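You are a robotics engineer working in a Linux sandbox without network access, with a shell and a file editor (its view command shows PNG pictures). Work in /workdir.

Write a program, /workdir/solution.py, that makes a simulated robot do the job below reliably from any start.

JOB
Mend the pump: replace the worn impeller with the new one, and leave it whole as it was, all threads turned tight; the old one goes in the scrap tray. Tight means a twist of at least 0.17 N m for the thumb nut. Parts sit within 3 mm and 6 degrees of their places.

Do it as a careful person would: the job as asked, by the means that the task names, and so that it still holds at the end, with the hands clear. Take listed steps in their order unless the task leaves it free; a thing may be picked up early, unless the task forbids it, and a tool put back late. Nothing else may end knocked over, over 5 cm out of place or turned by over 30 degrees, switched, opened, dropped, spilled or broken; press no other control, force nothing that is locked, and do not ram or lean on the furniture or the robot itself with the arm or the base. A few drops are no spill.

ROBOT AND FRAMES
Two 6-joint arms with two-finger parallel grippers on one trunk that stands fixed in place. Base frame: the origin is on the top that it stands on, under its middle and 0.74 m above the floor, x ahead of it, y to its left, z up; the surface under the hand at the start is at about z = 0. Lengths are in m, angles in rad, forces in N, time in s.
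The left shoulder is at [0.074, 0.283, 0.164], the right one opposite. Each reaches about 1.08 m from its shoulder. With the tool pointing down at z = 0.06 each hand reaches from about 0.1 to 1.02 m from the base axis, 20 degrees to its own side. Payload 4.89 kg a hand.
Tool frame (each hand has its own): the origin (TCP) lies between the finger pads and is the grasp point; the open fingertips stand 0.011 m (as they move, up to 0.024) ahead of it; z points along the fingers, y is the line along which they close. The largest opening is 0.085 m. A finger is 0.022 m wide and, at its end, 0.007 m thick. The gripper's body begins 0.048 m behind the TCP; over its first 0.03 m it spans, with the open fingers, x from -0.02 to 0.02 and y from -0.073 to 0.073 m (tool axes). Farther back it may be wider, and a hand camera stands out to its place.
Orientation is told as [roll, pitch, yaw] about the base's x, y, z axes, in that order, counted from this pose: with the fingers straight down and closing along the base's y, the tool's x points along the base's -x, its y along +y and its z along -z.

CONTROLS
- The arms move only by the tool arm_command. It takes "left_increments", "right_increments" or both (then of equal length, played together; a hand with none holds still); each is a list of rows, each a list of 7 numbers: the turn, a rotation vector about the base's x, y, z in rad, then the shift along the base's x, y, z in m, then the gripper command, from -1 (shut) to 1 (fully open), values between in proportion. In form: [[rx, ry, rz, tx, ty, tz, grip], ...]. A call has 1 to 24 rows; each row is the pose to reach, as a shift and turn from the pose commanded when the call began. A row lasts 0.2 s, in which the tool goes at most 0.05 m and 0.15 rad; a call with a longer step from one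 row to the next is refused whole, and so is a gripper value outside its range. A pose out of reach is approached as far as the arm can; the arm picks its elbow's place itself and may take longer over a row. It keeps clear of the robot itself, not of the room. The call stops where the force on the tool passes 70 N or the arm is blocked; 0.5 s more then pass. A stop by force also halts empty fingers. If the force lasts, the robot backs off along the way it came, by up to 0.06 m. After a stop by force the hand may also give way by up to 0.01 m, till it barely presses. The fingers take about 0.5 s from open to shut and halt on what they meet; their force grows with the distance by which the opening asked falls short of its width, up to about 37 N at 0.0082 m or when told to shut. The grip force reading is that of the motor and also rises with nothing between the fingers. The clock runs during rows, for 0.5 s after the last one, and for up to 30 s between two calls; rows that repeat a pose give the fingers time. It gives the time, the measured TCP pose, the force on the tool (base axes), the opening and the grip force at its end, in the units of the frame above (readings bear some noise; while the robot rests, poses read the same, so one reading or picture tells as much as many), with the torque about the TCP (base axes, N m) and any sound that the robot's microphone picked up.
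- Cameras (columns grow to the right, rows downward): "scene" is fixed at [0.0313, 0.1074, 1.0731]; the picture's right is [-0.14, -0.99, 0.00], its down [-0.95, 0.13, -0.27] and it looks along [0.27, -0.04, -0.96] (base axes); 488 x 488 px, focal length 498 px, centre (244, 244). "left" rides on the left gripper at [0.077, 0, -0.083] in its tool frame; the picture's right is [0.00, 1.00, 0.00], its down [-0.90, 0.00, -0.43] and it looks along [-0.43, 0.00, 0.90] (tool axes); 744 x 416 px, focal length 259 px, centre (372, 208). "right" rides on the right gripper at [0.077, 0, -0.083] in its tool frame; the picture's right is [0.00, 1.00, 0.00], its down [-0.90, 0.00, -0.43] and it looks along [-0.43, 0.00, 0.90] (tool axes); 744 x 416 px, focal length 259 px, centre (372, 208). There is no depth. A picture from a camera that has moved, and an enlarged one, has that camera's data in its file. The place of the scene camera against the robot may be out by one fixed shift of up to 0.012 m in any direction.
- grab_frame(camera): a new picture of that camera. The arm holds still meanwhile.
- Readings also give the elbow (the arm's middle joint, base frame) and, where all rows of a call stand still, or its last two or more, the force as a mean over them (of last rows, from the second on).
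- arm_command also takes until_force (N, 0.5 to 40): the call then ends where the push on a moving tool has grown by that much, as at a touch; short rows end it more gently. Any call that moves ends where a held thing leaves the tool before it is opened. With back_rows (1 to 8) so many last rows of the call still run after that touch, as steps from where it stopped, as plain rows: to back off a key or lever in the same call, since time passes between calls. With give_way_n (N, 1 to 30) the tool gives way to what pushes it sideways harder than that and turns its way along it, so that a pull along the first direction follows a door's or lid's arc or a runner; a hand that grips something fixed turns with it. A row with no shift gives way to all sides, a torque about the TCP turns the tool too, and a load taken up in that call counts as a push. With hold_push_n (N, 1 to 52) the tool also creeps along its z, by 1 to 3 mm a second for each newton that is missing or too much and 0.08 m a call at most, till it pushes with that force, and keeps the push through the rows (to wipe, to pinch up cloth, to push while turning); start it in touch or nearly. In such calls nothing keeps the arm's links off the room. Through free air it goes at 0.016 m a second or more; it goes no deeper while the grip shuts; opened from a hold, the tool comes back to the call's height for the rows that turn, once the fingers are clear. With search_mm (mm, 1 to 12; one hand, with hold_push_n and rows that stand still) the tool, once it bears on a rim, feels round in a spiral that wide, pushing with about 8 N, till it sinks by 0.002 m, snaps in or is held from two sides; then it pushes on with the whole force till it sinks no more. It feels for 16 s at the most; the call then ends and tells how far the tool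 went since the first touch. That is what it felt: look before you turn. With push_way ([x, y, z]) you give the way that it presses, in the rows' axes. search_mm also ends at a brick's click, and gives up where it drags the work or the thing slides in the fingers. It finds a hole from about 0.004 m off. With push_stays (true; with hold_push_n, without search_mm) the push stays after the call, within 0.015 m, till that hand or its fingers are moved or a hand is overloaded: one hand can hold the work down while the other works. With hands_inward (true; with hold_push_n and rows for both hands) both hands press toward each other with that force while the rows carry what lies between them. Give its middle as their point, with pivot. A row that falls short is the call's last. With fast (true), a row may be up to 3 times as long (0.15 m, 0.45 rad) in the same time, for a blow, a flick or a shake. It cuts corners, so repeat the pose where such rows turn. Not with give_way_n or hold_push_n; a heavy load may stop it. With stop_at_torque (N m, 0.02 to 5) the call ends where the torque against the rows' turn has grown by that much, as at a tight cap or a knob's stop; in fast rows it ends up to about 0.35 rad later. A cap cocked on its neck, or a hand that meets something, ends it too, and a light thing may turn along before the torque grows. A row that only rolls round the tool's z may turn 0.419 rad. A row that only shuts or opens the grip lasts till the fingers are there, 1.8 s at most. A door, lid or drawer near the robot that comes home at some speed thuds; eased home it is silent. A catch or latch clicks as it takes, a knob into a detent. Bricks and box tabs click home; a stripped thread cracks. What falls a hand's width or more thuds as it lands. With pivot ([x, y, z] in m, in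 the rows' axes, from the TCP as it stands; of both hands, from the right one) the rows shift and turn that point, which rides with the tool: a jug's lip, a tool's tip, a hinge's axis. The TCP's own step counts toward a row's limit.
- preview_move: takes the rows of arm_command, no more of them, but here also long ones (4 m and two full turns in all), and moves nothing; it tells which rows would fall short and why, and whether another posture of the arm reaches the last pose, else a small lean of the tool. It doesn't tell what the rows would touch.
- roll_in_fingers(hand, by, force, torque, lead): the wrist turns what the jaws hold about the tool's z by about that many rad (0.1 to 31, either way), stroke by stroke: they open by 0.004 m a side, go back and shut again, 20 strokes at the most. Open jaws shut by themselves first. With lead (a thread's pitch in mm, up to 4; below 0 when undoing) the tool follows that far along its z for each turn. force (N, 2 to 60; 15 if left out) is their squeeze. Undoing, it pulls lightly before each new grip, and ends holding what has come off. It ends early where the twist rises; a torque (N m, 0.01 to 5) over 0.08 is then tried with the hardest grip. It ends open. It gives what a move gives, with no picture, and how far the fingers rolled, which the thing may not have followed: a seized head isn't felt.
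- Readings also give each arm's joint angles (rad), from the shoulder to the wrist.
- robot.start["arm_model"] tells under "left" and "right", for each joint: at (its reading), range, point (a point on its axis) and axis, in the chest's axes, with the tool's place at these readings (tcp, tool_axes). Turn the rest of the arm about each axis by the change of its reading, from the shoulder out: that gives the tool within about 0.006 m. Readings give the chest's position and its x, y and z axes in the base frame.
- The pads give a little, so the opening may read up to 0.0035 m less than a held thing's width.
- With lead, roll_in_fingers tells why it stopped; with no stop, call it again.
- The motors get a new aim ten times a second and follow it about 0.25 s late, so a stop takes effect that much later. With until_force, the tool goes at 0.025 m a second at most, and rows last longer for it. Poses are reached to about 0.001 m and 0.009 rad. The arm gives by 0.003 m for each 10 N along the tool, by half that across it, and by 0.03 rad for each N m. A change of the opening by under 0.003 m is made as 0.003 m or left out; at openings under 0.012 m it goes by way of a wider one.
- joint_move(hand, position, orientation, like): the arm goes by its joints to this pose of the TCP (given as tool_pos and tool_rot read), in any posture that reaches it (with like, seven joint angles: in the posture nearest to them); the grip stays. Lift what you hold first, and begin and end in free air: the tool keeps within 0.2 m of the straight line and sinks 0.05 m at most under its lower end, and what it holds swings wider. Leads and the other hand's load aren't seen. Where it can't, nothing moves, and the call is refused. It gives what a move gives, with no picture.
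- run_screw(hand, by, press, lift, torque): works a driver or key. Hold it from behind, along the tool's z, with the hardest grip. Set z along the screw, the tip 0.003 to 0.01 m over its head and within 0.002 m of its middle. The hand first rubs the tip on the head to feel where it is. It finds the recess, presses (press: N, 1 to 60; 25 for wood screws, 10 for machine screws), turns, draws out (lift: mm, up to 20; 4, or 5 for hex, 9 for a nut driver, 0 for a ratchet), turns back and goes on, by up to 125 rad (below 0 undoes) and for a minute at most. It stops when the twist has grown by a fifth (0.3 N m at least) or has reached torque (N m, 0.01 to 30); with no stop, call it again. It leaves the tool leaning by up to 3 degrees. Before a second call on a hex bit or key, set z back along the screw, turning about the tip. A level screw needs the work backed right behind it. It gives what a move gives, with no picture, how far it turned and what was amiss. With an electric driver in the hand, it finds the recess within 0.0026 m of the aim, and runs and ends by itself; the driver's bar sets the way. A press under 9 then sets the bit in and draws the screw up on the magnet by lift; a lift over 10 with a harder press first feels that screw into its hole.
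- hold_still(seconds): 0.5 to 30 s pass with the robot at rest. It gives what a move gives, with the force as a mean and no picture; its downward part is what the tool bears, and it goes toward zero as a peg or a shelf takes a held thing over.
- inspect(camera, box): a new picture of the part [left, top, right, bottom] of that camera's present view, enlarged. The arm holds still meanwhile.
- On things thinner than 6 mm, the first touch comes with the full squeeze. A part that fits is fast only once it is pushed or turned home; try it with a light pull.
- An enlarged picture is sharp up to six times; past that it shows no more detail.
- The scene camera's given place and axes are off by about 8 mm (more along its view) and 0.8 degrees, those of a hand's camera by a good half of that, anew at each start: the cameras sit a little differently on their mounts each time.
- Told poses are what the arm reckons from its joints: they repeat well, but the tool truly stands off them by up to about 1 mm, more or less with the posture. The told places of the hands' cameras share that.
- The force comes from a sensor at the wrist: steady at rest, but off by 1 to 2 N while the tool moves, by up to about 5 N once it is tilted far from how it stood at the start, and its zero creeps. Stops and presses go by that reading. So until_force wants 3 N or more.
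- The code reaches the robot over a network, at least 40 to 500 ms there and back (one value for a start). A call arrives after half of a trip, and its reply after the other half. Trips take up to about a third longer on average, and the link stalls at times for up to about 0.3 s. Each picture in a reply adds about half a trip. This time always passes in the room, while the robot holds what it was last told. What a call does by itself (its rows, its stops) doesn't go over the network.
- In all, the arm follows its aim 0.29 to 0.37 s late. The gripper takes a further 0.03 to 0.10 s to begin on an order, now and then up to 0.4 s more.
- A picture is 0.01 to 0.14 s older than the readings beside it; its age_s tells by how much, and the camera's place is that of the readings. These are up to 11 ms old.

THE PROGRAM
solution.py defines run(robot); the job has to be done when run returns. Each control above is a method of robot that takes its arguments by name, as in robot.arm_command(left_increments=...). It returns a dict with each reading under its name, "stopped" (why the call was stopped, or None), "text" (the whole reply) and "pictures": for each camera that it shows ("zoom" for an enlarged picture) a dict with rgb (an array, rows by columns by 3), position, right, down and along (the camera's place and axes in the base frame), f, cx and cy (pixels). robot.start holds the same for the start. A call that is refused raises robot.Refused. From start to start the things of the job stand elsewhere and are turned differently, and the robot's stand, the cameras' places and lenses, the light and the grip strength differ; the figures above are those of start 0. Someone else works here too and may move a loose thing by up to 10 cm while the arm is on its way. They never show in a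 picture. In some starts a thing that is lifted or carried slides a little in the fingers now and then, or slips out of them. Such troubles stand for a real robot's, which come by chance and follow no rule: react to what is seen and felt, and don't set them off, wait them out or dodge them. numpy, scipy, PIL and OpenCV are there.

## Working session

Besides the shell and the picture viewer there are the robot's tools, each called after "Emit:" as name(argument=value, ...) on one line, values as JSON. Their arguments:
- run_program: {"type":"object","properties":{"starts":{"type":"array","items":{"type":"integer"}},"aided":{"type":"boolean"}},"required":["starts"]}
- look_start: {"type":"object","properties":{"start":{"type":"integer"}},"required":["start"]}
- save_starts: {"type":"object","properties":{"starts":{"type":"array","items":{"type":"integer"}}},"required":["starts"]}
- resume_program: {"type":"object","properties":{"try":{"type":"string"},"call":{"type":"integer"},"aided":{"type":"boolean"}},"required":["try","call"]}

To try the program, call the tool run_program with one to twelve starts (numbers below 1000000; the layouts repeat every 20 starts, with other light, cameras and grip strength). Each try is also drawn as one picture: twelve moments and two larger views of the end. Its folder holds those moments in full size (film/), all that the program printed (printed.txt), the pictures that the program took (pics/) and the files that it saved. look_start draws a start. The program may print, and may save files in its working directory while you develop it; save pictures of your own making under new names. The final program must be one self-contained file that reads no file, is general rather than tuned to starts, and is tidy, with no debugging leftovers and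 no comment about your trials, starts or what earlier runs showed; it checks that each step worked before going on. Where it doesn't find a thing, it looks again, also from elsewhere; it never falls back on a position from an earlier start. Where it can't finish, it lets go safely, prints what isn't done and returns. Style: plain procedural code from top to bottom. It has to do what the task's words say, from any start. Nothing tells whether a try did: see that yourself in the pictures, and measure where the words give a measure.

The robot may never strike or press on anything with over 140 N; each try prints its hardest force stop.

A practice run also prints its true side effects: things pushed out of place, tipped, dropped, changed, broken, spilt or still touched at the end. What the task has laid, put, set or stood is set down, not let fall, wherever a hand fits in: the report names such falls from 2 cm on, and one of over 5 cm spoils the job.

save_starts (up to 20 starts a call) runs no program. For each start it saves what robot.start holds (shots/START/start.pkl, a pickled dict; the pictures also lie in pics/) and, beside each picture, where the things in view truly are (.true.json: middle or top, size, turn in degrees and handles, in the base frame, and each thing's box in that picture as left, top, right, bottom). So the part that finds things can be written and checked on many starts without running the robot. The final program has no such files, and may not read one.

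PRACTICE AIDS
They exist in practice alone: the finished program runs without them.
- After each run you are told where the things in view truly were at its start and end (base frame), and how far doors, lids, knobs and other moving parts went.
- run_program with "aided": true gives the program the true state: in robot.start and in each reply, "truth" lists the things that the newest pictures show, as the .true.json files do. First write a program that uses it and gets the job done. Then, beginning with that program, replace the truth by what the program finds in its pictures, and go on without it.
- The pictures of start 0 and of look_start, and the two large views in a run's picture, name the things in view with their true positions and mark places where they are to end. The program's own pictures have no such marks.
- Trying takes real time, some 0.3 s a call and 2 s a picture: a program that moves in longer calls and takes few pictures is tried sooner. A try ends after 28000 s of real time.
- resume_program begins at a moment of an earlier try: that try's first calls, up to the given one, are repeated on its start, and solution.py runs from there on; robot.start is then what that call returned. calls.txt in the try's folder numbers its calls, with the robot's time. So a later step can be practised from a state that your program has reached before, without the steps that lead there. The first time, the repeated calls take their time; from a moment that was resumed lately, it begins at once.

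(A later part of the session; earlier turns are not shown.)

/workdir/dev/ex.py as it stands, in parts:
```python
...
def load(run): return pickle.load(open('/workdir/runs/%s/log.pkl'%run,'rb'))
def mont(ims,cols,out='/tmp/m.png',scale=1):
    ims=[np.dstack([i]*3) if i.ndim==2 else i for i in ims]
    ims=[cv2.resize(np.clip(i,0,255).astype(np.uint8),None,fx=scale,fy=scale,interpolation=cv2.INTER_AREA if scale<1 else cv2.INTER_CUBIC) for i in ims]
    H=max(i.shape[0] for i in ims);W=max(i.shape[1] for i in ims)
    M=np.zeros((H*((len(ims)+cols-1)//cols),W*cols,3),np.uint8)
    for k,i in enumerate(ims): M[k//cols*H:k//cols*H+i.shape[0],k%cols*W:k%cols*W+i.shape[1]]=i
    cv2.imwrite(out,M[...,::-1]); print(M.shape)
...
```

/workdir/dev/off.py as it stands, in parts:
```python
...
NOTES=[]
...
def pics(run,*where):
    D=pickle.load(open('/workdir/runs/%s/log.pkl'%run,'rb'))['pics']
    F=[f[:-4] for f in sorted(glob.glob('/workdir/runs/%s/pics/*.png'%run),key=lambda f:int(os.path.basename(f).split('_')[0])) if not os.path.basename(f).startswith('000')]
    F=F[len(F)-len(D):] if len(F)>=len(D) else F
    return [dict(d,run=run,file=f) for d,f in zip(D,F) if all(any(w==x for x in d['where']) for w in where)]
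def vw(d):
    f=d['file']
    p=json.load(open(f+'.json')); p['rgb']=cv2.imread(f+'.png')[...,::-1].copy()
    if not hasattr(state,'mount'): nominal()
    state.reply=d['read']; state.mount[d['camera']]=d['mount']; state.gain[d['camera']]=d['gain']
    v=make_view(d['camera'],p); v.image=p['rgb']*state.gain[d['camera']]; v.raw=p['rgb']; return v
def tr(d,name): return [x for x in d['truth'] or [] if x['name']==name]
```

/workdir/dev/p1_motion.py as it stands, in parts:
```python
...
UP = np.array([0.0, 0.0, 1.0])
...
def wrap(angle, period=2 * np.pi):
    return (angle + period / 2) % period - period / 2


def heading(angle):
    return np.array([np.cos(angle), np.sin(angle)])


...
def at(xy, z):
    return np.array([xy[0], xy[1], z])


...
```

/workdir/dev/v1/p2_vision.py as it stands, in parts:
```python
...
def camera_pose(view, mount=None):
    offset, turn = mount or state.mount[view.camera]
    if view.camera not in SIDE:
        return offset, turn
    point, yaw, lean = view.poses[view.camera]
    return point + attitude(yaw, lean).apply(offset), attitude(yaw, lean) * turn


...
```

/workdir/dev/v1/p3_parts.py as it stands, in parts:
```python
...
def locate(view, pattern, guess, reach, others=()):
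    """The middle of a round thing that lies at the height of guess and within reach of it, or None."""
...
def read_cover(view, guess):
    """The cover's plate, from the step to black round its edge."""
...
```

```bash
cd /workdir/dev; cat p5_job.py p9_dev.py build.py off.py t15.py x2.py
```

```text
# ---------------------------------------------------------------- the strainer

def pinch_poses(hand):
    """Poses for holding the pump down by its spout, leaning out from under the flange; the plainest first."""
    spout = state.pump.heading + np.pi / 2
    out = at(heading(spout), 0.0)
    for swing in (0.0, 0.35, -0.35, 0.7, -0.7):
        for tip in (0.5, 0.33, 0.7):
            turn = Rotation.from_rotvec(out * swing) * attitude(spout + np.pi, np.cross(UP, out) * tip)
            point = at(state.pump.xy, SPOUT_Z) + 0.061 * out - 0.013 * turn.apply(UP)
            yaw, lean = yaw_and_lean(turn)
            neutral = neutral_yaw(hand, point - 0.242 * turn.apply(UP))
            yield point, neutral + wrap(yaw - neutral), lean


def pull_pose(hand, strainer):
    """Round the strainer's knob, with the camera on the side away from the spout."""
    neutral = neutral_yaw(hand, state.pump.xy)
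    turn = np.clip(wrap(state.pump.heading + np.pi / 2 - neutral), -2.4, 2.4)
    return upright(state.pump.xy, strainer.seat + strainer.hold, neutral + turn)


def plan_pulls(strainer):
    """Ways to stand for the pull as (puller, poses of both hands, order of arrival), the roomiest and plainest first."""
    plans = []
    for puller, holder in OTHER.items():
        strain = abs(wrap(state.pump.heading - np.pi / 2 - neutral_yaw(holder, state.pump.xy)))
        for rank, pinch in enumerate(pinch_poses(holder)):
            poses = {puller: pull_pose(puller, strainer), holder: pinch}
            space = min(min(room(holder, way, pump=False), gap(arm_balls(holder, way), arm_balls(puller, poses[puller])))
                        for way in way_in(pinch) + [pinch])
            for first, second in OTHER.items():
                waiting = arm_balls(first, way_in(poses[first])[1] if first == holder else poses[first])
                passing = min(gap(arm_balls(second, way), waiting) for way in arc(second, rest_pose(second), way_in(poses[second])[0], 8))
                cost = 0.0007 * rank + 0.003 * strain - min(space, 0.02) - min(passing, 0.01) + 0.001 * (first == holder)
                if space > 0:
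                    plans.append((cost, puller, poses, (first, second)))
    return [plan[1:] for plan in sorted(plans, key=lambda plan: plan[0])]


def take_stations(puller, poses, order):
    """Bring the puller round the knob and the holder to above the spout; tell whether that worked."""
    pull, pinch = poses[puller], poses[OTHER[puller]]
    for hand in order:
        path = way_in(poses[hand])[:2]
        if not can_go(hand, *path, *([] if hand == puller else [pinch])):
            return False
        jaws(hand, 0.05 if hand == puller else 0.035)
        for way in path:
            move(hand, way)
        if hand == puller:
            move(hand, drawn_back(pull, 0.046))
            if locate(photo(hand), STRAINER_RIM, at(state.pump.xy, RIM_Z), 0.004) is None:
                return False
            settle(hand, drawn_back(pull, 0.03))
            if feel_to(hand, pull[0]) > 0.003:
                return False
    return can_go(OTHER[puller], pinch)


def pull_off(hand, strainer):
    """Grip the knob and pull harder step by step till the snap lets go."""
    jaws(hand, 0.0)
    start = position(hand)[2]
    for _ in range(30):
        if not holds(hand, strainer) or upward_force(hand) < -50:
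            break
        shift(hand, 0.0015 * UP)
        note("pull", position(hand)[2], upward_force(hand)) #DEV
        if position(hand)[2] > start + 0.004 and upward_force(hand) > -6:
            return True
    unload(hand)
    return False


def hold_and_pull(puller, pinch, strainer):
    holder = OTHER[puller]
    move(holder, drawn_back(pinch, 0.03))
    done = feel_to(holder, pinch[0], 5) < 0.006 and 0.009 < jaws(holder, 0.0) < 0.019 and pull_off(puller, strainer)
    jaws(holder, 0.035)
    for way in way_in(pinch)[::-1]:
        move(holder, way)
    if can_go(holder, rest_pose(holder)):
        rest(holder)
    return done and lift(puller, strainer)


def remove_strainer(strainer):
    looker = hands_by_reach(state.pump.xy)[0]
    inspect_pump(looker)
    for attempt in range(12):
        plans = plan_pulls(strainer)
        if not plans:
            break
        puller = plans[attempt % len(plans)][0]
        if attempt or puller != looker:
            inspect_pump(puller)
        plans = [plan for plan in plan_pulls(strainer) if plan[0] == puller] or plans
        puller, poses, order = plans[attempt % len(plans)]
        note("plan", puller, poses[OTHER[puller]], order) #DEV
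        if order[0] != puller:
            rest(puller)
        strainer.heading = state.pump.heading
        if take_stations(puller, poses, order) and hold_and_pull(puller, poses[OTHER[puller]], strainer):
            state.pump.closed = False
            put_aside(puller, strainer)
            return clear_hands()
        jaws(puller, 0.05)
        clear_hands()
    raise Trouble("the strainer did not come off")


def snap_on(hand, strainer):
    """Press the strainer home and try it with a light pull."""
    home = strainer.seat + strainer.hold
    if touch_down(hand, home - 0.004) > home + 0.006:
        return False
    for _ in range(24):
        shift(hand, -0.0015 * UP)
        note("press", position(hand)[2], upward_force(hand), state.reply.get("heard")) #DEV
        if state.reply.get("heard") or upward_force(hand) > 50:
            break
    unload(hand)
    return not comes_away(hand)


def fit_strainer(strainer):
    for _ in range(4):
        hand, _ = pick_up(strainer)
        yaw = nearest_yaw(hand, state.pump.xy, state.pump.heading + np.pi / 2, np.pi)
        measure_pump(hand, read_nuts, NUT_TOP, 0.3, yaw)
        yaw = nearest_yaw(hand, state.pump.xy, state.pump.heading - strainer.in_hand)
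        move(hand, upright(state.pump.xy, 0.3, yaw))
        peek(hand) #DEV
        settle(hand, upright(state.pump.xy, 0.275, yaw))
        if snap_on(hand, strainer):
            state.pump.closed = True
            return let_go(hand, strainer)
        put_aside(hand, strainer)
    raise Trouble("the strainer did not snap on")


# ---------------------------------------------------------------- the thumb nuts
# The thread is some 40 rad long. With these strokes a nut leaves it in mid-stroke, while it is held.

STROKE = 5.2
FAST_STROKES = 7
LEAD = 0.001 / (2 * np.pi)
TIGHT = 0.27


def unload(hand):
    """Ease off till the hand neither presses nor pulls."""
    for _ in range(6):
        if abs(upward_force(hand)) < 2.5:
            break
        shift(hand, upward_force(hand) / 3000 * UP)


def comes_away(hand):
    """Try what is held with a light pull; if it stays fast, go back."""
    before = upward_force(hand)
    shift(hand, 0.003 * UP)
    note("try", before, upward_force(hand), position(hand)[2]) #DEV
    if before - upward_force(hand) < 2.5:
        return True
    shift(hand, -0.003 * UP)
    return False


def spin(hand, angle, step=0.4):
    """Turn a nut along its thread; tell whether it grew stiff on the way."""
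    stopped = roll(hand, angle, angle * LEAD, step, stop_at_torque=0.08)
    note("spin", angle, position(hand), reading(hand, "wrist_force"), turning_torque(hand), reading(hand, "opening"), (stopped or "")[:60]) #DEV
    return stopped is not None


def regrip(hand, nut, turn):
    """Let go of a nut on its stud, see where it is while the wrist winds to that twist, and grip it again."""
    jaws(hand, nut.width + 0.013)
    found = pinpoint(hand, at(nut.xy, nut.foot + nut.face), position(hand)[2], tool_yaw(hand), nut.read, nut.size)
    if found is None:
        raise Trouble("a nut was lost from sight")
    nut.xy, nut.foot = found[0][:2], found[0][2] - nut.face
    yaw = neutral_yaw(hand, nut.xy) + turn
    move(hand, upright(position(hand), position(hand)[2], yaw))
    settle(hand, upright(nut.xy, nut.foot + nut.hold, yaw))
    jaws(hand, 0.0)
    if not holds(hand, nut):
        raise Trouble("a nut was missed")


def unscrew(hand, nut):
    """Turn a nut off its stud. Pressing on it keeps the pump from turning along while it is tight."""
    for stroke in range(FAST_STROKES + 5):
        regrip(hand, nut, -STROKE / 2)
        if stroke == 0:
            shift(hand, -0.012 * UP, step=0.003)
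            roll(hand, 0.6, step=0.03)
            unload(hand)
        if stroke < FAST_STROKES:
            spin(hand, STROKE / 2 - twist(hand))
            continue
        for _ in range(8):
            spin(hand, STROKE / 8, step=0.1)
            if comes_away(hand):
                return lift(hand, nut)
    return False


def remove_nut(nut, side):
    hand = hands_by_reach(state.pump.xy)[0]
    jaws(hand, 0.085)
    yaw = neutral_yaw(hand, state.pump.xy) + STROKE / 2
    measure_pump(hand, read_cover, COVER_Z, 0.23, yaw)
    nut.xy = stud(side)
    move(hand, upright(nut.xy, 0.225, tool_yaw(hand)))
    if not unscrew(hand, nut):
        raise Trouble("a nut did not come off")
    put_aside(hand, nut)


def start_thread(hand, nut, side):
    """Set a nut on its stud and give it a first turn; tell whether the thread has taken it."""
    measure_pump(hand, read_cover, COVER_Z, 0.24, neutral_yaw(hand, state.pump.xy) + 1.5)
    found = pinpoint(hand, at(stud(side), STUD_Z), 0.24, tool_yaw(hand), round_reader(STUD, 0.004), 0.01)
    if found is None:
        return False
    xy = found[0][:2]
    yaw = neutral_yaw(hand, xy) + STROKE / 2
    move(hand, upright(xy, 0.24, yaw))
    peek(hand) #DEV
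    settle(hand, upright(xy, 0.213, yaw))
    z = touch_down(hand, 0.196)
    note("stud", position(hand)) #DEV
    if z > 0.208:
        return False
    for _ in range(3):
        spin(hand, -STROKE / 3, step=0.15)
    if comes_away(hand):
        return False
    nut.xy, nut.foot = xy, nut.seat + 0.005
    state.load[hand] = None
    return True


def tighten(hand):
    """Press on the nut, so that the pump stays, and turn it till the torque is reached."""
    shift(hand, -0.012 * UP, step=0.003)
    torques = []
    while len(torques) < 36 and (len(torques) < 3 or np.mean(torques[-3:]) < TIGHT):
        roll(hand, -0.04)
        torques.append(turning_torque(hand))
    note("tight", torques, upward_force(hand)) #DEV
    unload(hand)
    return np.mean(torques[-3:]) >= TIGHT


def screw_down(hand, nut):
    for stroke in range(1, FAST_STROKES + 5):
        regrip(hand, nut, STROKE / 2)
        if stroke < FAST_STROKES - 1:
            stiff = spin(hand, -STROKE)
        else:
            stiff = any(spin(hand, -STROKE / 2, step=0.11) for _ in range(2))
        if stiff:
            regrip(hand, nut, 0.5)
            if nut.foot < nut.seat + 0.0015 and tighten(hand):
                return True
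    return False


def fit_nut(nut, side):
    for _ in range(4):
        hand, _ = pick_up(nut)
        if start_thread(hand, nut, side):
            tight = screw_down(hand, nut)
            let_go(hand, nut)
            if not tight:
                raise Trouble("a nut did not turn tight")
            return
        put_aside(hand, nut)
    raise Trouble("a nut did not take the thread")


# ---------------------------------------------------------------- the cover and the impellers

def take_from_pump(hand, part, read, level):
    """Lift out a part that sits loose on the pump's axis; the jaws close across the line of the studs."""
    for _ in range(3):
        jaws(hand, 0.085)
        measure_pump(hand, read, level, 0.22, nearest_yaw(hand, state.pump.xy, state.pump.heading, np.pi))
        part.heading = state.pump.heading
        yaw = nearest_yaw(hand, state.pump.xy, state.pump.heading, np.pi)
        if grip(hand, part, upright(state.pump.xy, part.seat + part.hold, yaw)) and lift(hand, part):
            return
        let_go(hand, part)
    raise Trouble("the %s did not come out" % part.name)


def remove_cover(cover):
    hand = hands_by_reach(state.pump.xy)[0]
    take_from_pump(hand, cover, read_cover, COVER_Z)
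    put_aside(hand, cover)


def scrap_impeller(worn):
    hand, yaw = choose_grip(at(state.tray.xy, worn.hold), 0.0, np.pi / 4)
    take_from_pump(hand, worn, read_chamber, GASKET_Z)
    for _ in range(3):
        before = state.tray.xy
        found = find(hand, at(before, 0.008), yaw, TRAY, 0.09)
        if found is None:
            break
        state.tray.xy = found
        if distance(before, found) < 0.02:
            return set_down(hand, worn, found, nearest_yaw(hand, found, yaw), 0.004)
    raise Trouble("the tray was not found")


def lower_into_place(hand, part, yaw):
    """Feel a part down onto its seat, trying a little to each side; tell whether it got there."""
    home = part.seat + part.hold
    move(hand, upright(state.pump.xy, position(hand)[2], yaw))
    peek(hand) #DEV
    offsets = [np.zeros(2)] + [radius * heading(k * np.pi / 3 + 500 * radius) for radius in (0.0007, 0.0014) for k in range(6)]
    for offset in offsets:
        settle(hand, upright(state.pump.xy + offset, home + 0.024, yaw))
        z = touch_down(hand, home - 0.003)
        note("lower", part.name, offset, position(hand), reading(hand, "wrist_force")) #DEV
        if z < home + 0.0025:
            return True
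        shift(hand, (home + 0.024 - z) * UP)
    return False


def fit_loose_part(part):
    """Put the new impeller or the cover on the open pump."""
    for _ in range(5):
        hand, level = pick_up(part)
        if level:
            measure_pump(hand, read_chamber, GASKET_Z, 0.2 + part.hold,
                         nearest_yaw(hand, state.pump.xy, state.pump.heading + np.pi / 2, np.pi))
            yaw = nearest_yaw(hand, state.pump.xy, state.pump.heading - part.in_hand)
            if abs(wrap(state.pump.heading - part.in_hand - yaw)) > 0.001:
                yaw = nearest_yaw(hand, state.pump.xy, state.pump.heading - part.in_hand, np.pi)
            if lower_into_place(hand, part, yaw):
                part.foot = part.seat
                return let_go(hand, part)
        put_aside(hand, part)
    raise Trouble("the %s did not go into its place" % part.name)


# ---------------------------------------------------------------- the job

def begin(robot):
    state.robot, state.reply = robot, robot.start
    state.grip, state.load, state.aside = dict.fromkeys(SIDE, 1.0), dict.fromkeys(SIDE), []
    state.mount = {camera: mount_of(camera, picture) for camera, picture in robot.start["pictures"].items()}
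    state.gain = dict.fromkeys(state.mount, np.ones(3, np.float32))


def find_things(new):
    pump, tray, new.xy = survey()
    new.foot = 0.009
    state.pump = SimpleNamespace(xy=pump, heading=0.0, closed=True)
    state.tray = SimpleNamespace(name="tray", xy=tray)
    state.aside.append(new)


def calibrate_cameras():
    for hand in hands_by_reach(state.pump.xy)[::-1]:
        calibrate(hand)


def run(robot):
    begin(robot)
    strainer = make_part("strainer", STRAINER_RIM, round_reader(STRAINER_RIM, 0.02), 0.075, 0.054, 0.083, 0.0295, 0.131)
    cover = make_part("cover", COVER_PLATE, read_cover, 0.056, 0.002, 0.030, 0.028, 0.150)
    nuts = [make_part("nut", NUT_FACE, round_reader(NUT_FACE, 0.008), 0.026, 0.026, 0.040, 0.0225, 0.154) for _ in range(2)]
    worn, new = [make_part(name, IMPELLER_DISC, round_reader(HUB_FACE, 0.02), 0.035, 0.024, 0.039, 0.014, 0.137)
                 for name in ("worn impeller", "new impeller")]
    steps = [("find the things", find_things, new),
             ("take off the strainer", remove_strainer, strainer),
             ("measure the pump", calibrate_cameras),
             ("undo the first nut", remove_nut, nuts[0], 1),
             ("undo the second nut", remove_nut, nuts[1], -1),
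             ("lift off the cover", remove_cover, cover),
             ("put the worn impeller in the scrap tray", scrap_impeller, worn),
             ("fit the new impeller", fit_loose_part, new),
             ("put the cover back", fit_loose_part, cover),
             ("tighten the second nut", fit_nut, nuts[1], -1),
             ("tighten the first nut", fit_nut, nuts[0], 1),
             ("snap the strainer on", fit_strainer, strainer),
             ("clear the hands", clear_hands)]
    steps = resume(steps, locals()) #DEV
    for count, (_, step, *things) in enumerate(steps):
        stage(steps, count) #DEV
        try:
            step(*things)
        except (Trouble, robot.Refused) as trouble:
            traceback.print_exc(file=sys.stdout) #DEV
            print("Stopped: %s. Not done: %s." % (trouble, "; ".join(name for name, *_ in steps[count:])))
            return
    print("The pump is mended.")


import pickle, sys, traceback, base64, copy
np.set_printoptions(precision=4, suppress=True, linewidth=250)
DEV = SimpleNamespace(verbose=False, calls=0, pics=[], notes=[], stages={}, truth={}, last={}, parts=None)
RESUME = None
STOP = None
NAMES = {id(v): k for k, v in list(globals().items()) if isinstance(v, tuple) and k.isupper()}


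def fmt(a):
    if isinstance(a, (float, np.floating)): return "%.4g" % a
    if isinstance(a, tuple) and id(a) in NAMES: return NAMES[id(a)]
    if isinstance(a, (tuple, list)): return "(" + " ".join(map(fmt, a)) + ")"
    return str(a)


def note(*a):
    print("%4d %6.1f" % (DEV.calls, state.reply["time_s"]), *map(fmt, a))


class Spy:
    def __init__(self, robot):
        self.r, self.start, self.Refused = robot, robot.start, robot.Refused

    def __getattr__(self, name):
        def call(**kw):
            DEV.calls += 1
            reply = getattr(self.r, name)(**kw)
            if name in ("grab_frame", "inspect"):
                DEV.pics.append(dict(call=DEV.calls, camera=kw["camera"], zoom=name == "inspect", truth=reply.get("truth"),
                                     where=[f.name for f in traceback.extract_stack()[:-1]][-6:],
                                     read={k: v for k, v in state.reply.items() if k not in ("pictures", "text", "truth")},
                                     mount=state.mount[kw["camera"]], gain=state.gain[kw["camera"]]))
                seen = {}
                for x in reply.get("truth") or []:
                    seen.setdefault(x["name"], []).append((x.get("centre", x.get("top")), x.get("yaw"), x.get("tilt")))
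                for k, v in seen.items():
                    old = DEV.last.setdefault(k, [])
                    for w in v:
                        if not any(np.abs(np.subtract(w[0], o[0])).max() < 0.0025 and abs((w[2] or 0) - (o[2] or 0)) < 2 for o in old[-3:]) and w[0][2] < 0.19:
                            old.append(w); note("      TRUE", k, *w)
            elif name == "preview_move":
                if "would fall short" in reply["text"]: note("preview", reply["text"][:170])
            else:
                if DEV.verbose:
                    for h in SIDE:
                        if h + "_increments" in kw:
                            note("   call", h, len(kw[h + "_increments"]), np.array(reply[h + "_tool_pos"]), np.array(reply[h + "_wrist_force"]), np.array(reply[h + "_torque"]), reply[h + "_opening"], (reply["stopped"] or "")[:70], [f.name for f in traceback.extract_stack()[:-2]][-3:])
                if reply.get("heard"): note("HEARD", reply["heard"])
                if reply["stopped"] and "as much as was asked" not in reply["stopped"]: note("STOPPED", reply["stopped"][:200])
            return reply
        return call


def peek(hand):
    part = state.load[hand]
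    close_up(hand, position(hand) + (part.hold - part.face) * orientation(hand).apply(UP), part.size)
    DEV.pics[-1]["part"] = part.name
    names = {"nut": "thumb nut", "cover": "pump cover", "strainer": "pump strainer"}
    T = [x for x in DEV.pics[-1]["truth"] or [] if x["name"] == names.get(part.name, part.name)]
    if T:
        x = min(T, key=lambda x: np.linalg.norm(x["centre"] - position(hand)))
        note("HELD", part.name, np.round(orientation(hand).inv().apply(x["centre"] - position(hand)) * 1000, 1), "tilt", x["tilt"],
             "yaw", round(np.degrees(wrap(np.radians(x["yaw"]) - tool_yaw(hand))), 1), reading(hand, "opening"))


def plain(x):
    return {k: v for k, v in vars(x).items() if k not in ("read", "pattern")}


def stage(steps, count):
    note("=====", steps[count][0])
    DEV.stages[steps[count][0]] = (DEV.calls, pickle.dumps(dict(
        state={k: v for k, v in vars(state).items() if k not in ("robot", "reply", "aside", "load", "scores")},
        parts=[plain(p) for p in DEV.parts], aside=[[q is p for q in DEV.parts].index(True) for p in state.aside])))
    if STOP and steps[count][0].startswith(STOP): raise SystemExit


def resume(steps, names):
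    DEV.parts = [names["strainer"], names["cover"], *names["nuts"], names["worn"], names["new"]]
    if RESUME is None: return steps
    name, DEV.calls, blob = RESUME
    saved = pickle.loads(base64.b64decode(blob))
    vars(state).update(saved["state"])
    for p, v in zip(DEV.parts, saved["parts"]): vars(p).update(v)
    state.aside = [DEV.parts[k] for k in saved["aside"]]
    return steps[[s[0] for s in steps].index(name):]


plain_run = run


def run(robot):
    OUT, sys.stdout = sys.stdout, open("notes.txt", "w", buffering=1)
    try:
        plain_run(Spy(robot))
    except SystemExit:
        pass
    except Exception:
        traceback.print_exc(file=sys.stdout)
    finally:
        pickle.dump(dict(pics=DEV.pics, stages=DEV.stages), open("log.pkl", "wb"))
        print("END", DEV.calls, state.reply["time_s"])
        sys.stdout.close()
        sys.stdout = sys.__stdout__ if OUT is None else OUT
        print("".join([l for l in open("notes.txt") if l.startswith(("Stopped", "The pump", "END", "Traceback"))])[:400])
import sys,pickle,base64,re
P=['p1_motion.py','p2_vision.py','p3_parts.py','p4_handling.py','p5_job.py']
s=''.join(open('/workdir/dev/'+p).read().rstrip('\n')+'\n\n\n' for p in P).rstrip('\n')+'\n'
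a=dict(x.split('=',1) for x in sys.argv[1:] if '=' in x)
if 'final' in sys.argv:
    s=''.join(l for l in s.splitlines(True) if not l.rstrip().endswith('#DEV'))
else:
    s+=open('/workdir/dev/p9_dev.py').read()
    if 'stop' in a: s=s.replace('STOP = None','STOP = %r'%a['stop'])
    if 'resume' in a:
        st=pickle.load(open('/workdir/runs/%s/log.pkl'%a['resume'],'rb'))['stages']
        k=[k for k in st if k.startswith(a['at'])][0]
        s=s.replace('RESUME = None','RESUME = %r'%((k,st[k][0],base64.b64encode(st[k][1]).decode()),)); print('resume call',st[k][0])
    if 'extra' in a: s+=open('/workdir/dev/'+a['extra']).read()
open('/workdir/solution.py','w').write(s); compile(s,'solution.py','exec'); print(len(s.splitlines()),'lines')
from ex import *
import glob,time
NOTES=[]
def note(*a): NOTES.append(a)
def use(*parts):
    g=globals()
    exec(compile(''.join(open('/workdir/dev/'+p).read() for p in parts),'parts','exec'),g)
use('p1_motion.py','p2_vision.py','p3_parts.py','p4_handling.py','p5_job.py')
np.set_printoptions(linewidth=220,suppress=True)
def mk(l):
    state.reply=l['read']
    if l['hand']=='scene': state.mount['scene']=mount_of('scene',l['pic'])
    v=make_view(l['hand'],l['pic']); v.image=l['pic']['rgb']*state.gain[l['hand']]; return v
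def nominal():
    state.mount={h:(np.array([0.077,0,-0.0831]),Rotation.from_euler('xyz',[-0.4448,0,np.pi/2])) for h in SIDE}
    state.gain={h:np.ones(3,np.float32) for h in ('left','right','scene')}
def truth(L):
    T={}
    for l in L:
        for x in l['truth'] or []: T[x['name']]=x
    return T
def surveys(): return [os.path.basename(r) for r in sorted(glob.glob('/workdir/runs/01[78]_start*'),key=lambda r:int(r.split('start')[1]))]
def rect(v,c,z,half,n=300): return sample(v,v.image,sheet(c,z,half,2*half/n),0)
def cal(L,tag='cal',pattern=NUT_FACE,name='thumb nut',z=0.18):
    nominal(); S=[]; C=[l for l in L if l['tag']==tag]; h=C[0]['hand']
    N=[at(x['centre'],z) for x in max([c['truth'] for c in C]+([L[0]['truth'],L[3]['truth'],L[6]['truth']] if tag!='cal' else []),key=lambda t:sum(x['name']==name for x in t)) if x['name']==name]
    for l in C:
        v=mk(l)
        for k,n in enumerate(N):
            p=locate(v,pattern,n,0.03)
            if p is not None: S.append((v,k,project(v,p)))
    return h,fit_mount(h,S,N),N

def pics(run,*where):
    D=pickle.load(open('/workdir/runs/%s/log.pkl'%run,'rb'))['pics']
    F=[f[:-4] for f in sorted(glob.glob('/workdir/runs/%s/pics/*.png'%run),key=lambda f:int(os.path.basename(f).split('_')[0])) if not os.path.basename(f).startswith('000')]
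    F=F[len(F)-len(D):] if len(F)>=len(D) else F
    return [dict(d,run=run,file=f) for d,f in zip(D,F) if all(any(w==x for x in d['where']) for w in where)]
def vw(d):
    f=d['file']
    p=json.load(open(f+'.json')); p['rgb']=cv2.imread(f+'.png')[...,::-1].copy()
    if not hasattr(state,'mount'): nominal()
    state.reply=d['read']; state.mount[d['camera']]=d['mount']; state.gain[d['camera']]=d['gain']
    v=make_view(d['camera'],p); v.image=p['rgb']*state.gain[d['camera']]; v.raw=p['rgb']; return v
def tr(d,name): return [x for x in d['truth'] or [] if x['name']==name]
from off import *
import sys
RUNS=[os.path.basename(r) for r in sorted(glob.glob('/workdir/runs/022_start*'))]
def cases(name=None,tag='close'):
    out={}
    for r in RUNS:
        for d in pics(r):
            if d.get('tag')==tag and (name is None or d['part']==name):
                out.setdefault((r,d['part'],tuple(d['true']['centre']) if tag=='close' else tuple(d['drop'])),[]).append(d)
    return out
if __name__=='__main__':
    ims=[]
    for k,D in cases(sys.argv[1]).items():
        print(k,D[0]['true']['tilt'],len(D))
        for d in (D+D)[:5]:
            v=vw(d); c=project(v,np.array(k[2])); r=int(float(sys.argv[2])*v.focal/np.linalg.norm(camera_pose(v)[0]-k[2]))
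            ims.append(cv2.resize(cv2.getRectSubPix(v.raw,(2*r,2*r),tuple(map(float,c))),(140,140),interpolation=cv2.INTER_AREA))
    mont(ims,10)

RNG = np.random.default_rng(int(abs(hash(0))))
def truth_of(name):
    names = {"nut": "thumb nut", "cover": "pump cover", "strainer": "pump strainer"}
    return [x for d in DEV.pics[-8:] for x in d["truth"] or [] if x["name"] == names.get(name, name)]

def search_tests(hand, part):
    xy, yaw = position(hand)[:2], tool_yaw(hand)
    top = {"nut": 0.213, "cover": 0.204, "worn impeller": 0.2}[part.name]
    for r in (0.0, 0.0012, 0.002, 0.003):
        a = RNG.uniform(0, 6.28)
        settle(hand, upright(xy + r * heading(a), top, yaw))
        z = touch_down(hand, top - 0.03)
        t = state.reply["time_s"]
        s = send(hand, [(STILL, STILL)] * 2, search_mm=4, hold_push_n=8)
        note("SEARCH", part.name, r, "touch", z, "end", np.round((position(hand) - at(xy, 0)) * 1000, 1), reading(hand, "wrist_force"), state.reply["time_s"] - t, "|", [l for l in state.reply["text"].splitlines() if "left_" not in l and "right_" not in l][:6])
        unload(hand)
        shift(hand, (top - position(hand)[2]) * UP, step=0.003)
        peek(hand)

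def drop_and_look(hand, part):
    global RNG
    RNG = np.random.default_rng(int(state.reply["time_s"] * 10))
    if part.name in ("cover", "worn impeller") or part.name == "nut" and not hasattr(DEV, "tested"):
        search_tests(hand, part)
        if part.name == "nut": DEV.tested = True
    state.load[hand] = None
    clear = free_spots(hand, part)[0]
    over = RNG.uniform() < 0.5 and part.name not in ("strainer",)
    if over:
        poses = arc(hand, pose_of(hand), upright(position(hand), TRAVEL_Z, tool_yaw(hand)))
        k = max(0, len(poses) - 3)
    else:
        rise(hand)
        poses = arc(hand, pose_of(hand), upright(clear, TRAVEL_Z, nearest_yaw(hand, clear, tool_yaw(hand), np.pi)))
        k = max(0, len(poses) - int(RNG.integers(2, 5)))
    R = rows(hand, steps_to(hand, poses[:24]))
    for row in R[hand + "_increments"][k:]: row[6] = 1.0
    state.grip[hand] = 1.0
    state.reply = state.robot.arm_command(**R)
    note("DROP", part.name, "over" if over else "way", position(hand))
    state.reply = state.robot.hold_still(seconds=4)
    here = position(hand)[:2]
    if distance(position(OTHER[hand]), rest_pose(OTHER[hand])[0]) > 0.05: clear_hands()
    for turn in (-2.3, -0.8, 0.8, 2.3):
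        pose = upright(here, 0.45, neutral_yaw(hand, here) + turn)
        if can_go(hand, pose):
            move(hand, pose); photo(hand); DEV.pics[-1].update(tag="over", part=part.name, drop=here)
    T = [x for x in truth_of(part.name)[::-1] if not any(distance(x["centre"], p) < 0.004 for p in getattr(DEV, "old", []) + ([stud(1), stud(-1)] if part.name == "nut" else []))]
    if not T:
        note("LOST", part.name); return
    x = T[0]; DEV.old = getattr(DEV, "old", []) + [x["centre"]]
    note("LANDED", part.name, x["centre"], x["yaw"], x["tilt"], x.get("foot_top_z"), "dist", distance(x["centre"], here))
    c = np.array(x["centre"]); part.xy = c[:2]
    if c[2] < 0.1: state.aside.append(part)
    for h in hands_by_reach(c):
        rest(OTHER[h])
        if not can_reach(h, upright(c, c[2] + 0.15, neutral_yaw(h, c))): continue
        travel(h, c, neutral_yaw(h, c) - 2.4); jaws(h, 0.085)
        for turn in (-2.4, -1.2, 0, 1.2, 2.4):
            yaw = neutral_yaw(h, c) + turn
            for z in (0.085, 0.15, 0.23):
                pose = upright(c[:2] - 0.07 * heading(yaw), c[2] + z, yaw)
                if is_free(h, pose) and (distance(pose[0], state.pump.xy) > 0.12 or pose[0][2] > 0.225):
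                    move(h, pose); close_up(h, c, part.size + 0.025); DEV.pics[-1].update(tag="close", part=part.name, true=x)
                    break
        rise(h)
        break

put_aside = drop_and_look
def scrap_impeller(worn):
    hand = hands_by_reach(state.pump.xy)[0]
    take_from_pump(hand, worn, read_chamber, GASKET_Z)
    drop_and_look(hand, worn)
def fit_loose_part(part):
    DEV.verbose = True
    hand, level = pick_up(part)
    DEV.verbose = False
    travel(hand, state.pump.xy + 0.02, neutral_yaw(hand, state.pump.xy), TRAVEL_Z)
    move(hand, upright(position(hand), 0.24, tool_yaw(hand)))
    drop_and_look(hand, part)
```

```bash
cd /workdir/runs; ls | tail -40 | tr '\n' ' '; echo; ls 020_start7; for r in 020_start*; do echo $r; grep -h "HELD" $r/printed.txt $r/notes.txt 2>/dev/null | awk '{$1="";$3="";print}' | cut -c1-70 | paste -sd'|' | cut -c1-900; done; python3 - <<'E'
import pickle
s=pickle.load(open('/workdir/shots/0/start.pkl','rb'))
print(s['arm_model'])
E
```

```text
017_start28 017_start29 018_start30 018_start31 018_start32 018_start33 018_start34 018_start35 018_start36 018_start37 018_start38 018_start39 019_start0 019_start1 019_start11 019_start3 020_start1 020_start10 020_start11 020_start15 020_start16 020_start19 020_start2 020_start3 020_start7 020_start8 021_start16 021_start8 022_start0 022_start10 022_start11 022_start13 022_start16 022_start19 022_start2 022_start4 022_start5 022_start6 022_start8 022_start9 
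calls.txt
film
film.png
log.pkl
pics
printed.txt
solution.py
020_start1
 103.5  strainer [ 0.7 -0.7 46.7] tilt 0 yaw -90.3 0.0301| 123.6  strainer [ 0.4 -0.4 47. ] tilt 0 yaw -90.3 0.0301| 394.8  nut [ 0. 0. 26.8] tilt 0 yaw 28.2 0.0227
020_start10
 128.5  strainer [-0.6 -0.4 47. ] tilt 0 yaw -88.9 0.0299| 145.7  strainer [ 0.1 0.5 47.3] tilt 0 yaw -88.9 0.0299
020_start11

020_start15
 91.4  strainer [ 0.3 -0.4 46.9] tilt 0 yaw -89.8 0.03| 108.2  strainer [-0. 0.1 47.2] tilt 1 yaw -89.8 0.03| 364.3  nut [ 0.7 0.2 27.3] tilt 0 yaw -29.1 0.0228
020_start16

020_start19
 139.0  strainer [-1. 0.6 47.7] tilt 0 yaw -90.4 0.03| 159.2  strainer [-0.6 0.8 47.5] tilt 0 yaw -90.4 0.03| 437.7  nut [ 0.1 -0.7 26.5] tilt 0 yaw -86.3 0.0228| 447.0  nut [ 0.3 0.4 26.5] tilt 0 yaw -81.3 0.0228| 640.1  nut [-0.1 0.2 27. ] tilt 0 yaw -87.2 0.0228| 650.1  nut [ 0.8 0.7 27.5] tilt 0 yaw -87.3 0.0228| 689.3  cover [ 0.9 -0.3 20.8] tilt 0 yaw -179.7 0.0281| 698.8  cover [ 0.1 0. 20.9] tilt 0 yaw -179.7 0.0281| 739.2  worn impeller [ 0.2 -0.4 26.7] tilt 0 yaw -179.8 0.0139| 747.4  worn impeller [-0. 0.1 25.5] tilt 0 yaw 169 0.0137
020_start2
 127.4  strainer [-0.3 -0.1 47.3] tilt 0 yaw -90 0.03| 146.6  strainer [ 0. -0.4 47.7] tilt 0 yaw -90 0.03
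020_start3
 137.7  strainer [-0.1 0.6 48. ] tilt 0 yaw -89.1 0.0301| 154.8  strainer [-0.5 -0.1 47.2] tilt 0 yaw -89.1 0.0301| 435.2  nut [ 0.3 0.7 27.4] tilt 0 yaw -143.2 0.0227| 444.4  nut [ 0.3 0.2 28. ] tilt 0 yaw -142.3 0.0227| 646.5  nut [-0.6 0.5 26.5] tilt 0 yaw -146.5 0.0227| 657.9  nut [ 0.3 -0.1 26.9] tilt 0 yaw -146.5 0.0227| 696.0  cover [-0.4 -0.4 21.1] tilt 0 yaw -179.5 0.0282| 705.9  cover [-0.5 -0.4 21.4] tilt 0 yaw -179.5 0.0282| 748.1  worn impeller [-0.7 0.4 27.2] tilt 0 yaw -179.8 0.0141| 776.4  worn impeller [-0.8 -0.2 25.4] tilt 0 yaw -162 0.0131| 823.3  new impeller [ 0.1 -0.6 26. ] tilt 0 yaw -157.1 0.0128| 842.0  new impeller [ 0.1 0.4 26.1] tilt 0 yaw -157.1 0.0128| 889.7  cover [-0.4 0.1 21.1] tilt 0 yaw -179.7 0.0282| 910.0  cover [-0.3 -0.1 21.9] tilt 0 yaw -179.7 0.0282| 967.6  nut [-0.5 -0.4 27.2] tilt 0 yaw 123.5 0.0227| 1004.2  nut [ 0.3 -0.3 27.9] tilt 1 yaw 123.7
020_start7
 153.7  strainer [ 0.2 0.1 47.2] tilt 1 yaw -90.1 0.0301| 175.1  strainer [-0.3 -0.5 46.2] tilt 0 yaw -95 0.0295| 500.5  nut [ 0.3 0.3 26.6] tilt 0 yaw -147 0.0229| 511.2  nut [ 0.8 -0.1 26.4] tilt 0 yaw -147 0.0229| 745.3  nut [-1.1 -0.1 26.6] tilt 0 yaw -144.6 0.0229| 756.1  nut [-0.6 0.6 25.9] tilt 0 yaw -144.6 0.0229| 801.2  cover [ 0.4 0.2 20.3] tilt 0 yaw 179.9 0.0279| 812.4  cover [ 0.3 0. 20.4] tilt 0 yaw 179.9 0.0279| 864.9  worn impeller [ 1.8 0.2 26.8] tilt 0 yaw 178.3 0.0139| 878.6  worn impeller [ 1.1 0.3 26.6] tilt 0 yaw 171 0.0136| 936.2  new impeller [-0.4 0.3 26.4] tilt 19 yaw 38.8 0.0139| 951.8  new impeller [ 0.2 0.2 26.8] tilt 1 yaw 38.9 0.0139| 1046.2  new impeller [ 1. 0.4 25.6] tilt 0 yaw -58 0.0136| 1069.7  new impeller [ 1.4 0.9 24.7] tilt 0 yaw -57.7 0.0136| 1132.4  cover [-0.2 0.2 20.7] tilt 0 yaw 180 0.0279| 1155.9  cover [ 0.4 -0. 20.4]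 tilt 0 yaw -175.4 0.02
020_start8

{'left': {'at': [-0.1042, -0.0014, 0.00017, 1.57743, 1.57586, 1.57027, -0.10385], 'range': [[-2.96706, 2.96706], [-1.65806, 1.95477], [0.0, 0.0], [0.03491, 2.86234], [-1.15192, 4.76475], [-2.96706, 2.96706], [-3.05433, 3.05433]], 'point': [[0.06, 0.42, 0.0], [0.0744, 0.2827, 0.0], [0.0744, 0.2827, 0.0], [0.0601, 0.413, 0.425], [0.45, 0.4538, 0.423], [0.4632, 0.3274, 0.423], [0.5626, 0.3378, 0.323]], 'axis': [[0.0, 0.0, -1.0], [-0.104, 0.9946, 0.0], [0.0, 0.0, 0.0], [-0.104, 0.9946, 0.0], [0.104, -0.9946, 0.0], [0.9946, 0.104, 0.0], [0.0, 0.0004, 1.0]], 'slides': [False, False, False, False, False, False, False], 'tcp': [0.5627, 0.3377, 0.181], 'tool_axes': [[-1.0, -0.0004, 0.0], [-0.0004, 1.0, -0.0004], [0.0, -0.0004, -1.0]]}, 'right': {'at': [0.29444, 0.1309, 0.0, 1.43012, 1.55998, 1.57062, 0.29444], 'range': [[-2.96706, 2.96706], [-1.65806, 1.95477], [0.0, 0.0], [0.03491, 2.86234], [-1.15192, 4.76475], [-2.96706, 2.96706], [-3.05433, 3.05433]], 'point': [[0.06, -0.42, 0.0], [0.02, -0.2879, 0.0], [0.02, -0.2879, 0.0], [0.1111, -0.3972, 0.4214], [0.4862, -0.2835, 0.4253], [0.4493, -0.1619, 0.4253], [0.5449, -0.1329, 0.3252]], 'axis': [[0.0, 0.0, 1.0], [-0.2902, 0.957, 0.0], [0.0, 0.0, 0.0], [-0.2902, 0.957, 0.0], [0.2902, -0.957, 0.0], [-0.957, -0.2902, 0.001], [-0.001, -0.0002, -1.0]], 'slides': [False, False, False, False, False, False, False], 'tcp': [0.5448, -0.133, 0.1831], 'tool_axes': [[-1.0, 0.0001, 0.001], [0.0001, 1.0, -0.0002], [-0.001, -0.0002, -1.0]]}}
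```

```bash
cd /workdir/dev; cat ex.py ed.py; python3 - <<'E'
from off import *
ims=[]
for r in sorted(glob.glob('/workdir/runs/020_start*')):
    r=os.path.basename(r)
    D=[d for d in pics(r,'start_thread','pinpoint') if 'measure_pump' not in d['where']]
    print(r,len(D))
    for d in D[:3]:
        v=vw(d); ims.append(cv2.resize(v.raw[:,164:580],(240,240)))
mont(ims[:18],6)
E
```

```text
import pickle,cv2,numpy as np,sys,os,glob
def load(run): return pickle.load(open('/workdir/runs/%s/log.pkl'%run,'rb'))
def mont(ims,cols,out='/tmp/m.png',scale=1):
    ims=[np.dstack([i]*3) if i.ndim==2 else i for i in ims]
    ims=[cv2.resize(np.clip(i,0,255).astype(np.uint8),None,fx=scale,fy=scale,interpolation=cv2.INTER_AREA if scale<1 else cv2.INTER_CUBIC) for i in ims]
    H=max(i.shape[0] for i in ims);W=max(i.shape[1] for i in ims)
    M=np.zeros((H*((len(ims)+cols-1)//cols),W*cols,3),np.uint8)
    for k,i in enumerate(ims): M[k//cols*H:k//cols*H+i.shape[0],k%cols*W:k%cols*W+i.shape[1]]=i
    cv2.imwrite(out,M[...,::-1]); print(M.shape)
import json
def layout(s):
    T={}
    for f in glob.glob('/workdir/shots/%d/pics/*.true.json'%(s%20)):
        t=json.load(open(f)); t=t.get('things',t) if isinstance(t,dict) else t
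        for x in t: T[x['name']]=x
    if s%20==11: T['pump leaflet']=dict(centre=[-0.212,0.079,0.133],yaw=44.0,size=[.42,.193,.265])
    return T
def sub(f,*pairs):
    s=open('/workdir/dev/'+f).read()
    for a,b in zip(pairs[::2],pairs[1::2]):
        assert s.count(a)==1,(s.count(a),a)
        s=s.replace(a,b)
    open('/workdir/dev/'+f,'w').write(s)
def between(f,a,b,new):
    s=open('/workdir/dev/'+f).read(); assert s.count(a)==1,(s.count(a),a); i=s.index(a); j=s.index(b,i+1) if b else len(s)
    open('/workdir/dev/'+f,'w').write(s[:i]+new+s[j:])
020_start1 0
020_start10 0
020_start11 0
020_start15 0
020_start16 0
020_start19 0
020_start2 0
020_start3 36
020_start7 2
020_start8 0
(240, 1440, 3)
```

View /tmp/m.png

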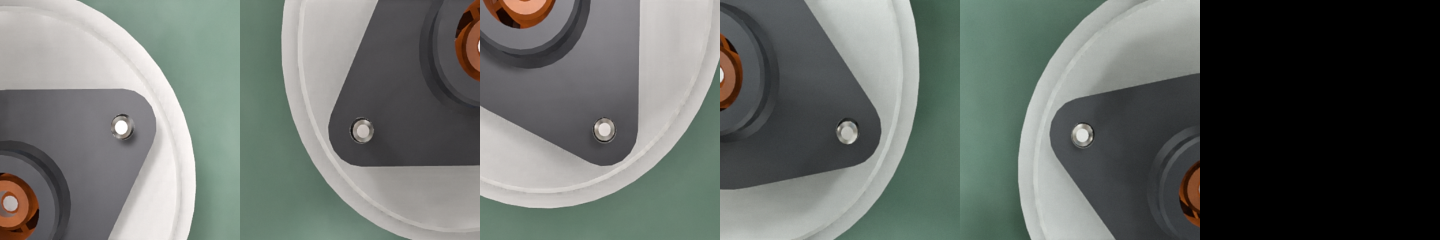

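```bash
cd /workdir/runs; for r in 020_start1 020_start15 020_start7; do grep -n -B4 -A4 "left the tool" $r/printed.txt | cut -c1-220; echo; done; grep HELD 020_start7/printed.txt | tail -12; cat 020_start1/calls.txt | tail -5 | cut -c1-200
```

```text
146- 293  391.2 spin 0.65 [ 0.2091 -0.037   0.1989] (0.8 0.2 0.5) 0.01 0.0227 
147- 294  392.2 try 0.5 -0.3 0.202
148- 296  394.8 HELD nut [ 0.   0.  26.8] tilt 0 yaw 28.2 0.0227
149- 298  394.8 HEARD thud
150: 298  394.8 STOPPED stopped in row 4 (left hand): the held thing left the tool; the commanded pose is now the measured one
151-Traceback (most recent call last):
152-  File "solution.py", line 1315, in run
153-    step(*things)
154-    ~~~~^^^^^^^^^
--
165-    move(hand, upright(position(hand), z, tool_yaw(hand)))
166-    ~~~~^^^^^^^^^^^^^^^^^^^^^^^^^^^^^^^^^^^^^^^^^^^^^^^^^^
167-  File "solution.py", line 158, in move
168-    raise Trouble(stopped)
169:<run_path>.Trouble: stopped in row 4 (left hand): the held thing left the tool; the commanded pose is now the measured one
170:Stopped: stopped in row 4 (left hand): the held thing left the tool; the commanded pose is now the measured one. Not done: undo the first nut; undo the second nut; lift off the cover; put the worn impeller in the scr
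171-END 298 396.9

146- 299  361.0 spin 0.65 [0.1999 0.0282 0.1996] (1.2 0.7 -0.5) 0 0.0228 
147- 300  361.9 try -0.5 -0.7 0.2024
148- 302  364.3 HELD nut [ 0.7  0.2 27.3] tilt 0 yaw -29.1 0.0228
149- 304  364.3 HEARD thud
150: 304  364.3 STOPPED stopped in row 4 (right hand): the held thing left the tool; the commanded pose is now the measured one
151-Traceback (most recent call last):
152-  File "solution.py", line 1315, in run
153-    step(*things)
154-    ~~~~^^^^^^^^^
--
165-    move(hand, upright(position(hand), z, tool_yaw(hand)))
166-    ~~~~^^^^^^^^^^^^^^^^^^^^^^^^^^^^^^^^^^^^^^^^^^^^^^^^^^
167-  File "solution.py", line 158, in move
168-    raise Trouble(stopped)
169:<run_path>.Trouble: stopped in row 4 (right hand): the held thing left the tool; the commanded pose is now the measured one
170:Stopped: stopped in row 4 (right hand): the held thing left the tool; the commanded pose is now the measured one. Not done: undo the first nut; undo the second nut; lift off the cover; put the worn impeller in the sc
171-END 304 365.9

421-1060 1665.0 grip nut [ 0.4601 -0.2398  0.0401] 0.0223
422-1062 1667.9       TRUE thumb nut (0.46 -0.24 0.038) -140 0
423-1062 1667.9 HELD nut [-0.2 -0.4 27.6] tilt 0 yaw -46 0.0223
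424-1065 1671.3 HEARD thud
425:1065 1671.3 STOPPED stopped in row 21 (right hand): the held thing left the tool; the commanded pose is now the measured one
426-Traceback (most recent call last):
427-  File "solution.py", line 1315, in run
428-    step(*things)
429-    ~~~~^^^^^^^^^
--
445-    move(hand, upright(xy, z, yaw))
446-    ~~~~^^^^^^^^^^^^^^^^^^^^^^^^^^^
447-  File "solution.py", line 158, in move
448-    raise Trouble(stopped)
449:<run_path>.Trouble: stopped in row 21 (right hand): the held thing left the tool; the commanded pose is now the measured one
450:Stopped: stopped in row 21 (right hand): the held thing left the tool; the commanded pose is now the measured one. Not done: tighten the second nut; tighten the first nut; snap the strainer on; clear the hands.
451-END 1065 1676.4

 724 1132.4 HELD cover [-0.2  0.2 20.7] tilt 0 yaw 180 0.0279
 737 1155.9 HELD cover [ 0.4 -0.  20.4] tilt 0 yaw -175.4 0.0279
 810 1260.3 HELD cover [ 0.1 -0.  20.5] tilt 1 yaw -175.4 0.0279
 840 1308.0 HELD cover [ 0.9  0.5 20.5] tilt 0 yaw -179.8 0.0279
 853 1331.6 HELD cover [ 0.2 -0.1 20.7] tilt 0 yaw -176 0.0279
 929 1440.1 HELD cover [ 0.1 -0.1 19.9] tilt 1 yaw -175.3 0.0279
 956 1485.4 HELD cover [ 0.5  0.5 20.7] tilt 0 yaw 179.8 0.0279
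 969 1508.7 HELD cover [ 0.3 -0.2 20.7] tilt 0 yaw 179.6 0.0279
1000 1559.2 HELD nut [-0.   0.  27.2] tilt 1 yaw 125.5 0.0229
1020 1592.0 HELD nut [ 0.   0.3 26.8] tilt 0 yaw 133.3 0.0223
1037 1626.0 HELD nut [ 0.5  0.1 27.1] tilt 0 yaw 133.1 0.0223
1062 1667.9 HELD nut [-0.2 -0.4 27.6] tilt 0 yaw -46 0.0223
294 392.2 s arm_command
295 394.8 s arm_command
296 394.9 s inspect
297 395.1 s preview_move
298 396.9 s arm_command
```

```bash
cd /workdir/dev; python3 - <<'E'
from off import *
ST=(0.5,[("light",0,0.0012,0.7),("light",0,0.0022,0.3),("light",0.0035,0.006,-1)])
for r in ('020_start3','020_start7'):
    D=[d for d in pics(r,'start_thread','pinpoint') if 'measure_pump' not in d['where']]
    out=[]
    for d in D[:12]:
        v=vw(d); c=camera_pose(v)[0]; g=at(c[:2]+0.005*heading(v.poses[d['camera']][1]),0.166)
        p=locate(v,ST,g,0.008); out.append((round(float(NOTES[-1][2]),2),*np.round(NOTES[-1][3][:2]*1000,1)))
    print(r,np.array(out).tolist())
ims=[]
for r in sorted(glob.glob('/workdir/runs/020_start*')):
    r=os.path.basename(r)
    for d in pics(r,'peek'):
        h=d['camera']
        if d['part']=='cover':
            v=vw(d); P=v.poses[h][0]; s=read_cover(v,P-0.028*UP); T=tr(d,'pump cover')
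            print(r,d['call'],round(NOTES[-1][1],2),None if s is None else (np.round(Rotation.from_rotvec(-UP*v.poses[h][1]).apply(s[0]-P)*1000,1),round(np.degrees(wrap(s[1]-v.poses[h][1],np.pi)),1)),round(np.degrees(wrap(np.radians(T[0]['yaw'])-v.poses[h][1],np.pi)),1) if T else None)
            if len(ims)<3: ims.append(cv2.resize(v.raw,(496,277)))
for r in ('020_start1','020_start7','020_start19'):
    d=[d for d in pics(r,'peek') if d['part']=='strainer'][1]; ims.append(cv2.resize(vw(d).raw,(496,277)))
mont(ims,3)
E
```

```text
020_start3 [[0.58, 615.8, -111.6], [0.88, 615.3, -113.2], [0.79, 615.0, -112.5], [0.58, 615.5, -112.7], [0.49, 544.4, -103.4], [0.88, 544.3, -103.4], [0.49, 544.9, -103.2], [0.46, 544.0, -103.3], [0.5, 544.8, -103.2], [0.45, 544.5, -103.3], [0.82, 544.1, -103.1], [0.5, 544.4, -103.9]]
020_start7 [[0.92, 221.2, 36.9], [0.92, 219.9, 36.6]]
020_start19 511 0.37 (array([  0.2,  -0.1, -28. ]), np.float64(-0.9)) 0.3
020_start19 518 0.44 (array([  1.5,   0.2, -28. ]), np.float64(0.3)) 0.3
020_start3 513 0.46 (array([  0.6,  -0.1, -28. ]), np.float64(0.7)) 0.5
020_start3 520 0.5 (array([  0.9,   0. , -28. ]), np.float64(0.2)) 0.5
020_start3 648 0.5 (array([  1.2,   0. , -28. ]), np.float64(0.1)) 0.3
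020_start3 661 0.44 (array([  1.3,  -0.2, -28. ]), np.float64(0.4)) 0.3
020_start7 506 0.44 (array([  0.7,   0.2, -28. ]), np.float64(0.7)) -0.1
020_start7 513 0.48 (array([  1.7,  -0.1, -28. ]), np.float64(-0.1)) -0.1
020_start7 724 0.48 (array([  1.5,  -0. , -28. ]), np.float64(-0.1)) -0.0
020_start7 737 0.44 (array([  0.8,   0.1, -28. ]), np.float64(3.5)) 4.6
020_start7 810 0.48 (array([  1.5,  -0.1, -28. ]), np.float64(4.3)) 4.6
020_start7 840 0.5 (array([  1. ,  -0.1, -28. ]), np.float64(-0.1)) 0.2
020_start7 853 0.44 (array([  0.7,   0.3, -28. ]), np.float64(3.7)) 4.0
020_start7 929 0.48 (array([  1.1,  -0. , -28. ]), np.float64(4.5)) 4.7
020_start7 956 0.48 (array([  1.5,   0. , -28. ]), np.float64(-0.3)) -0.2
020_start7 969 0.44 (array([  0.9,   0.2, -28. ]), np.float64(-0.1)) -0.4
(554, 1488, 3)
```

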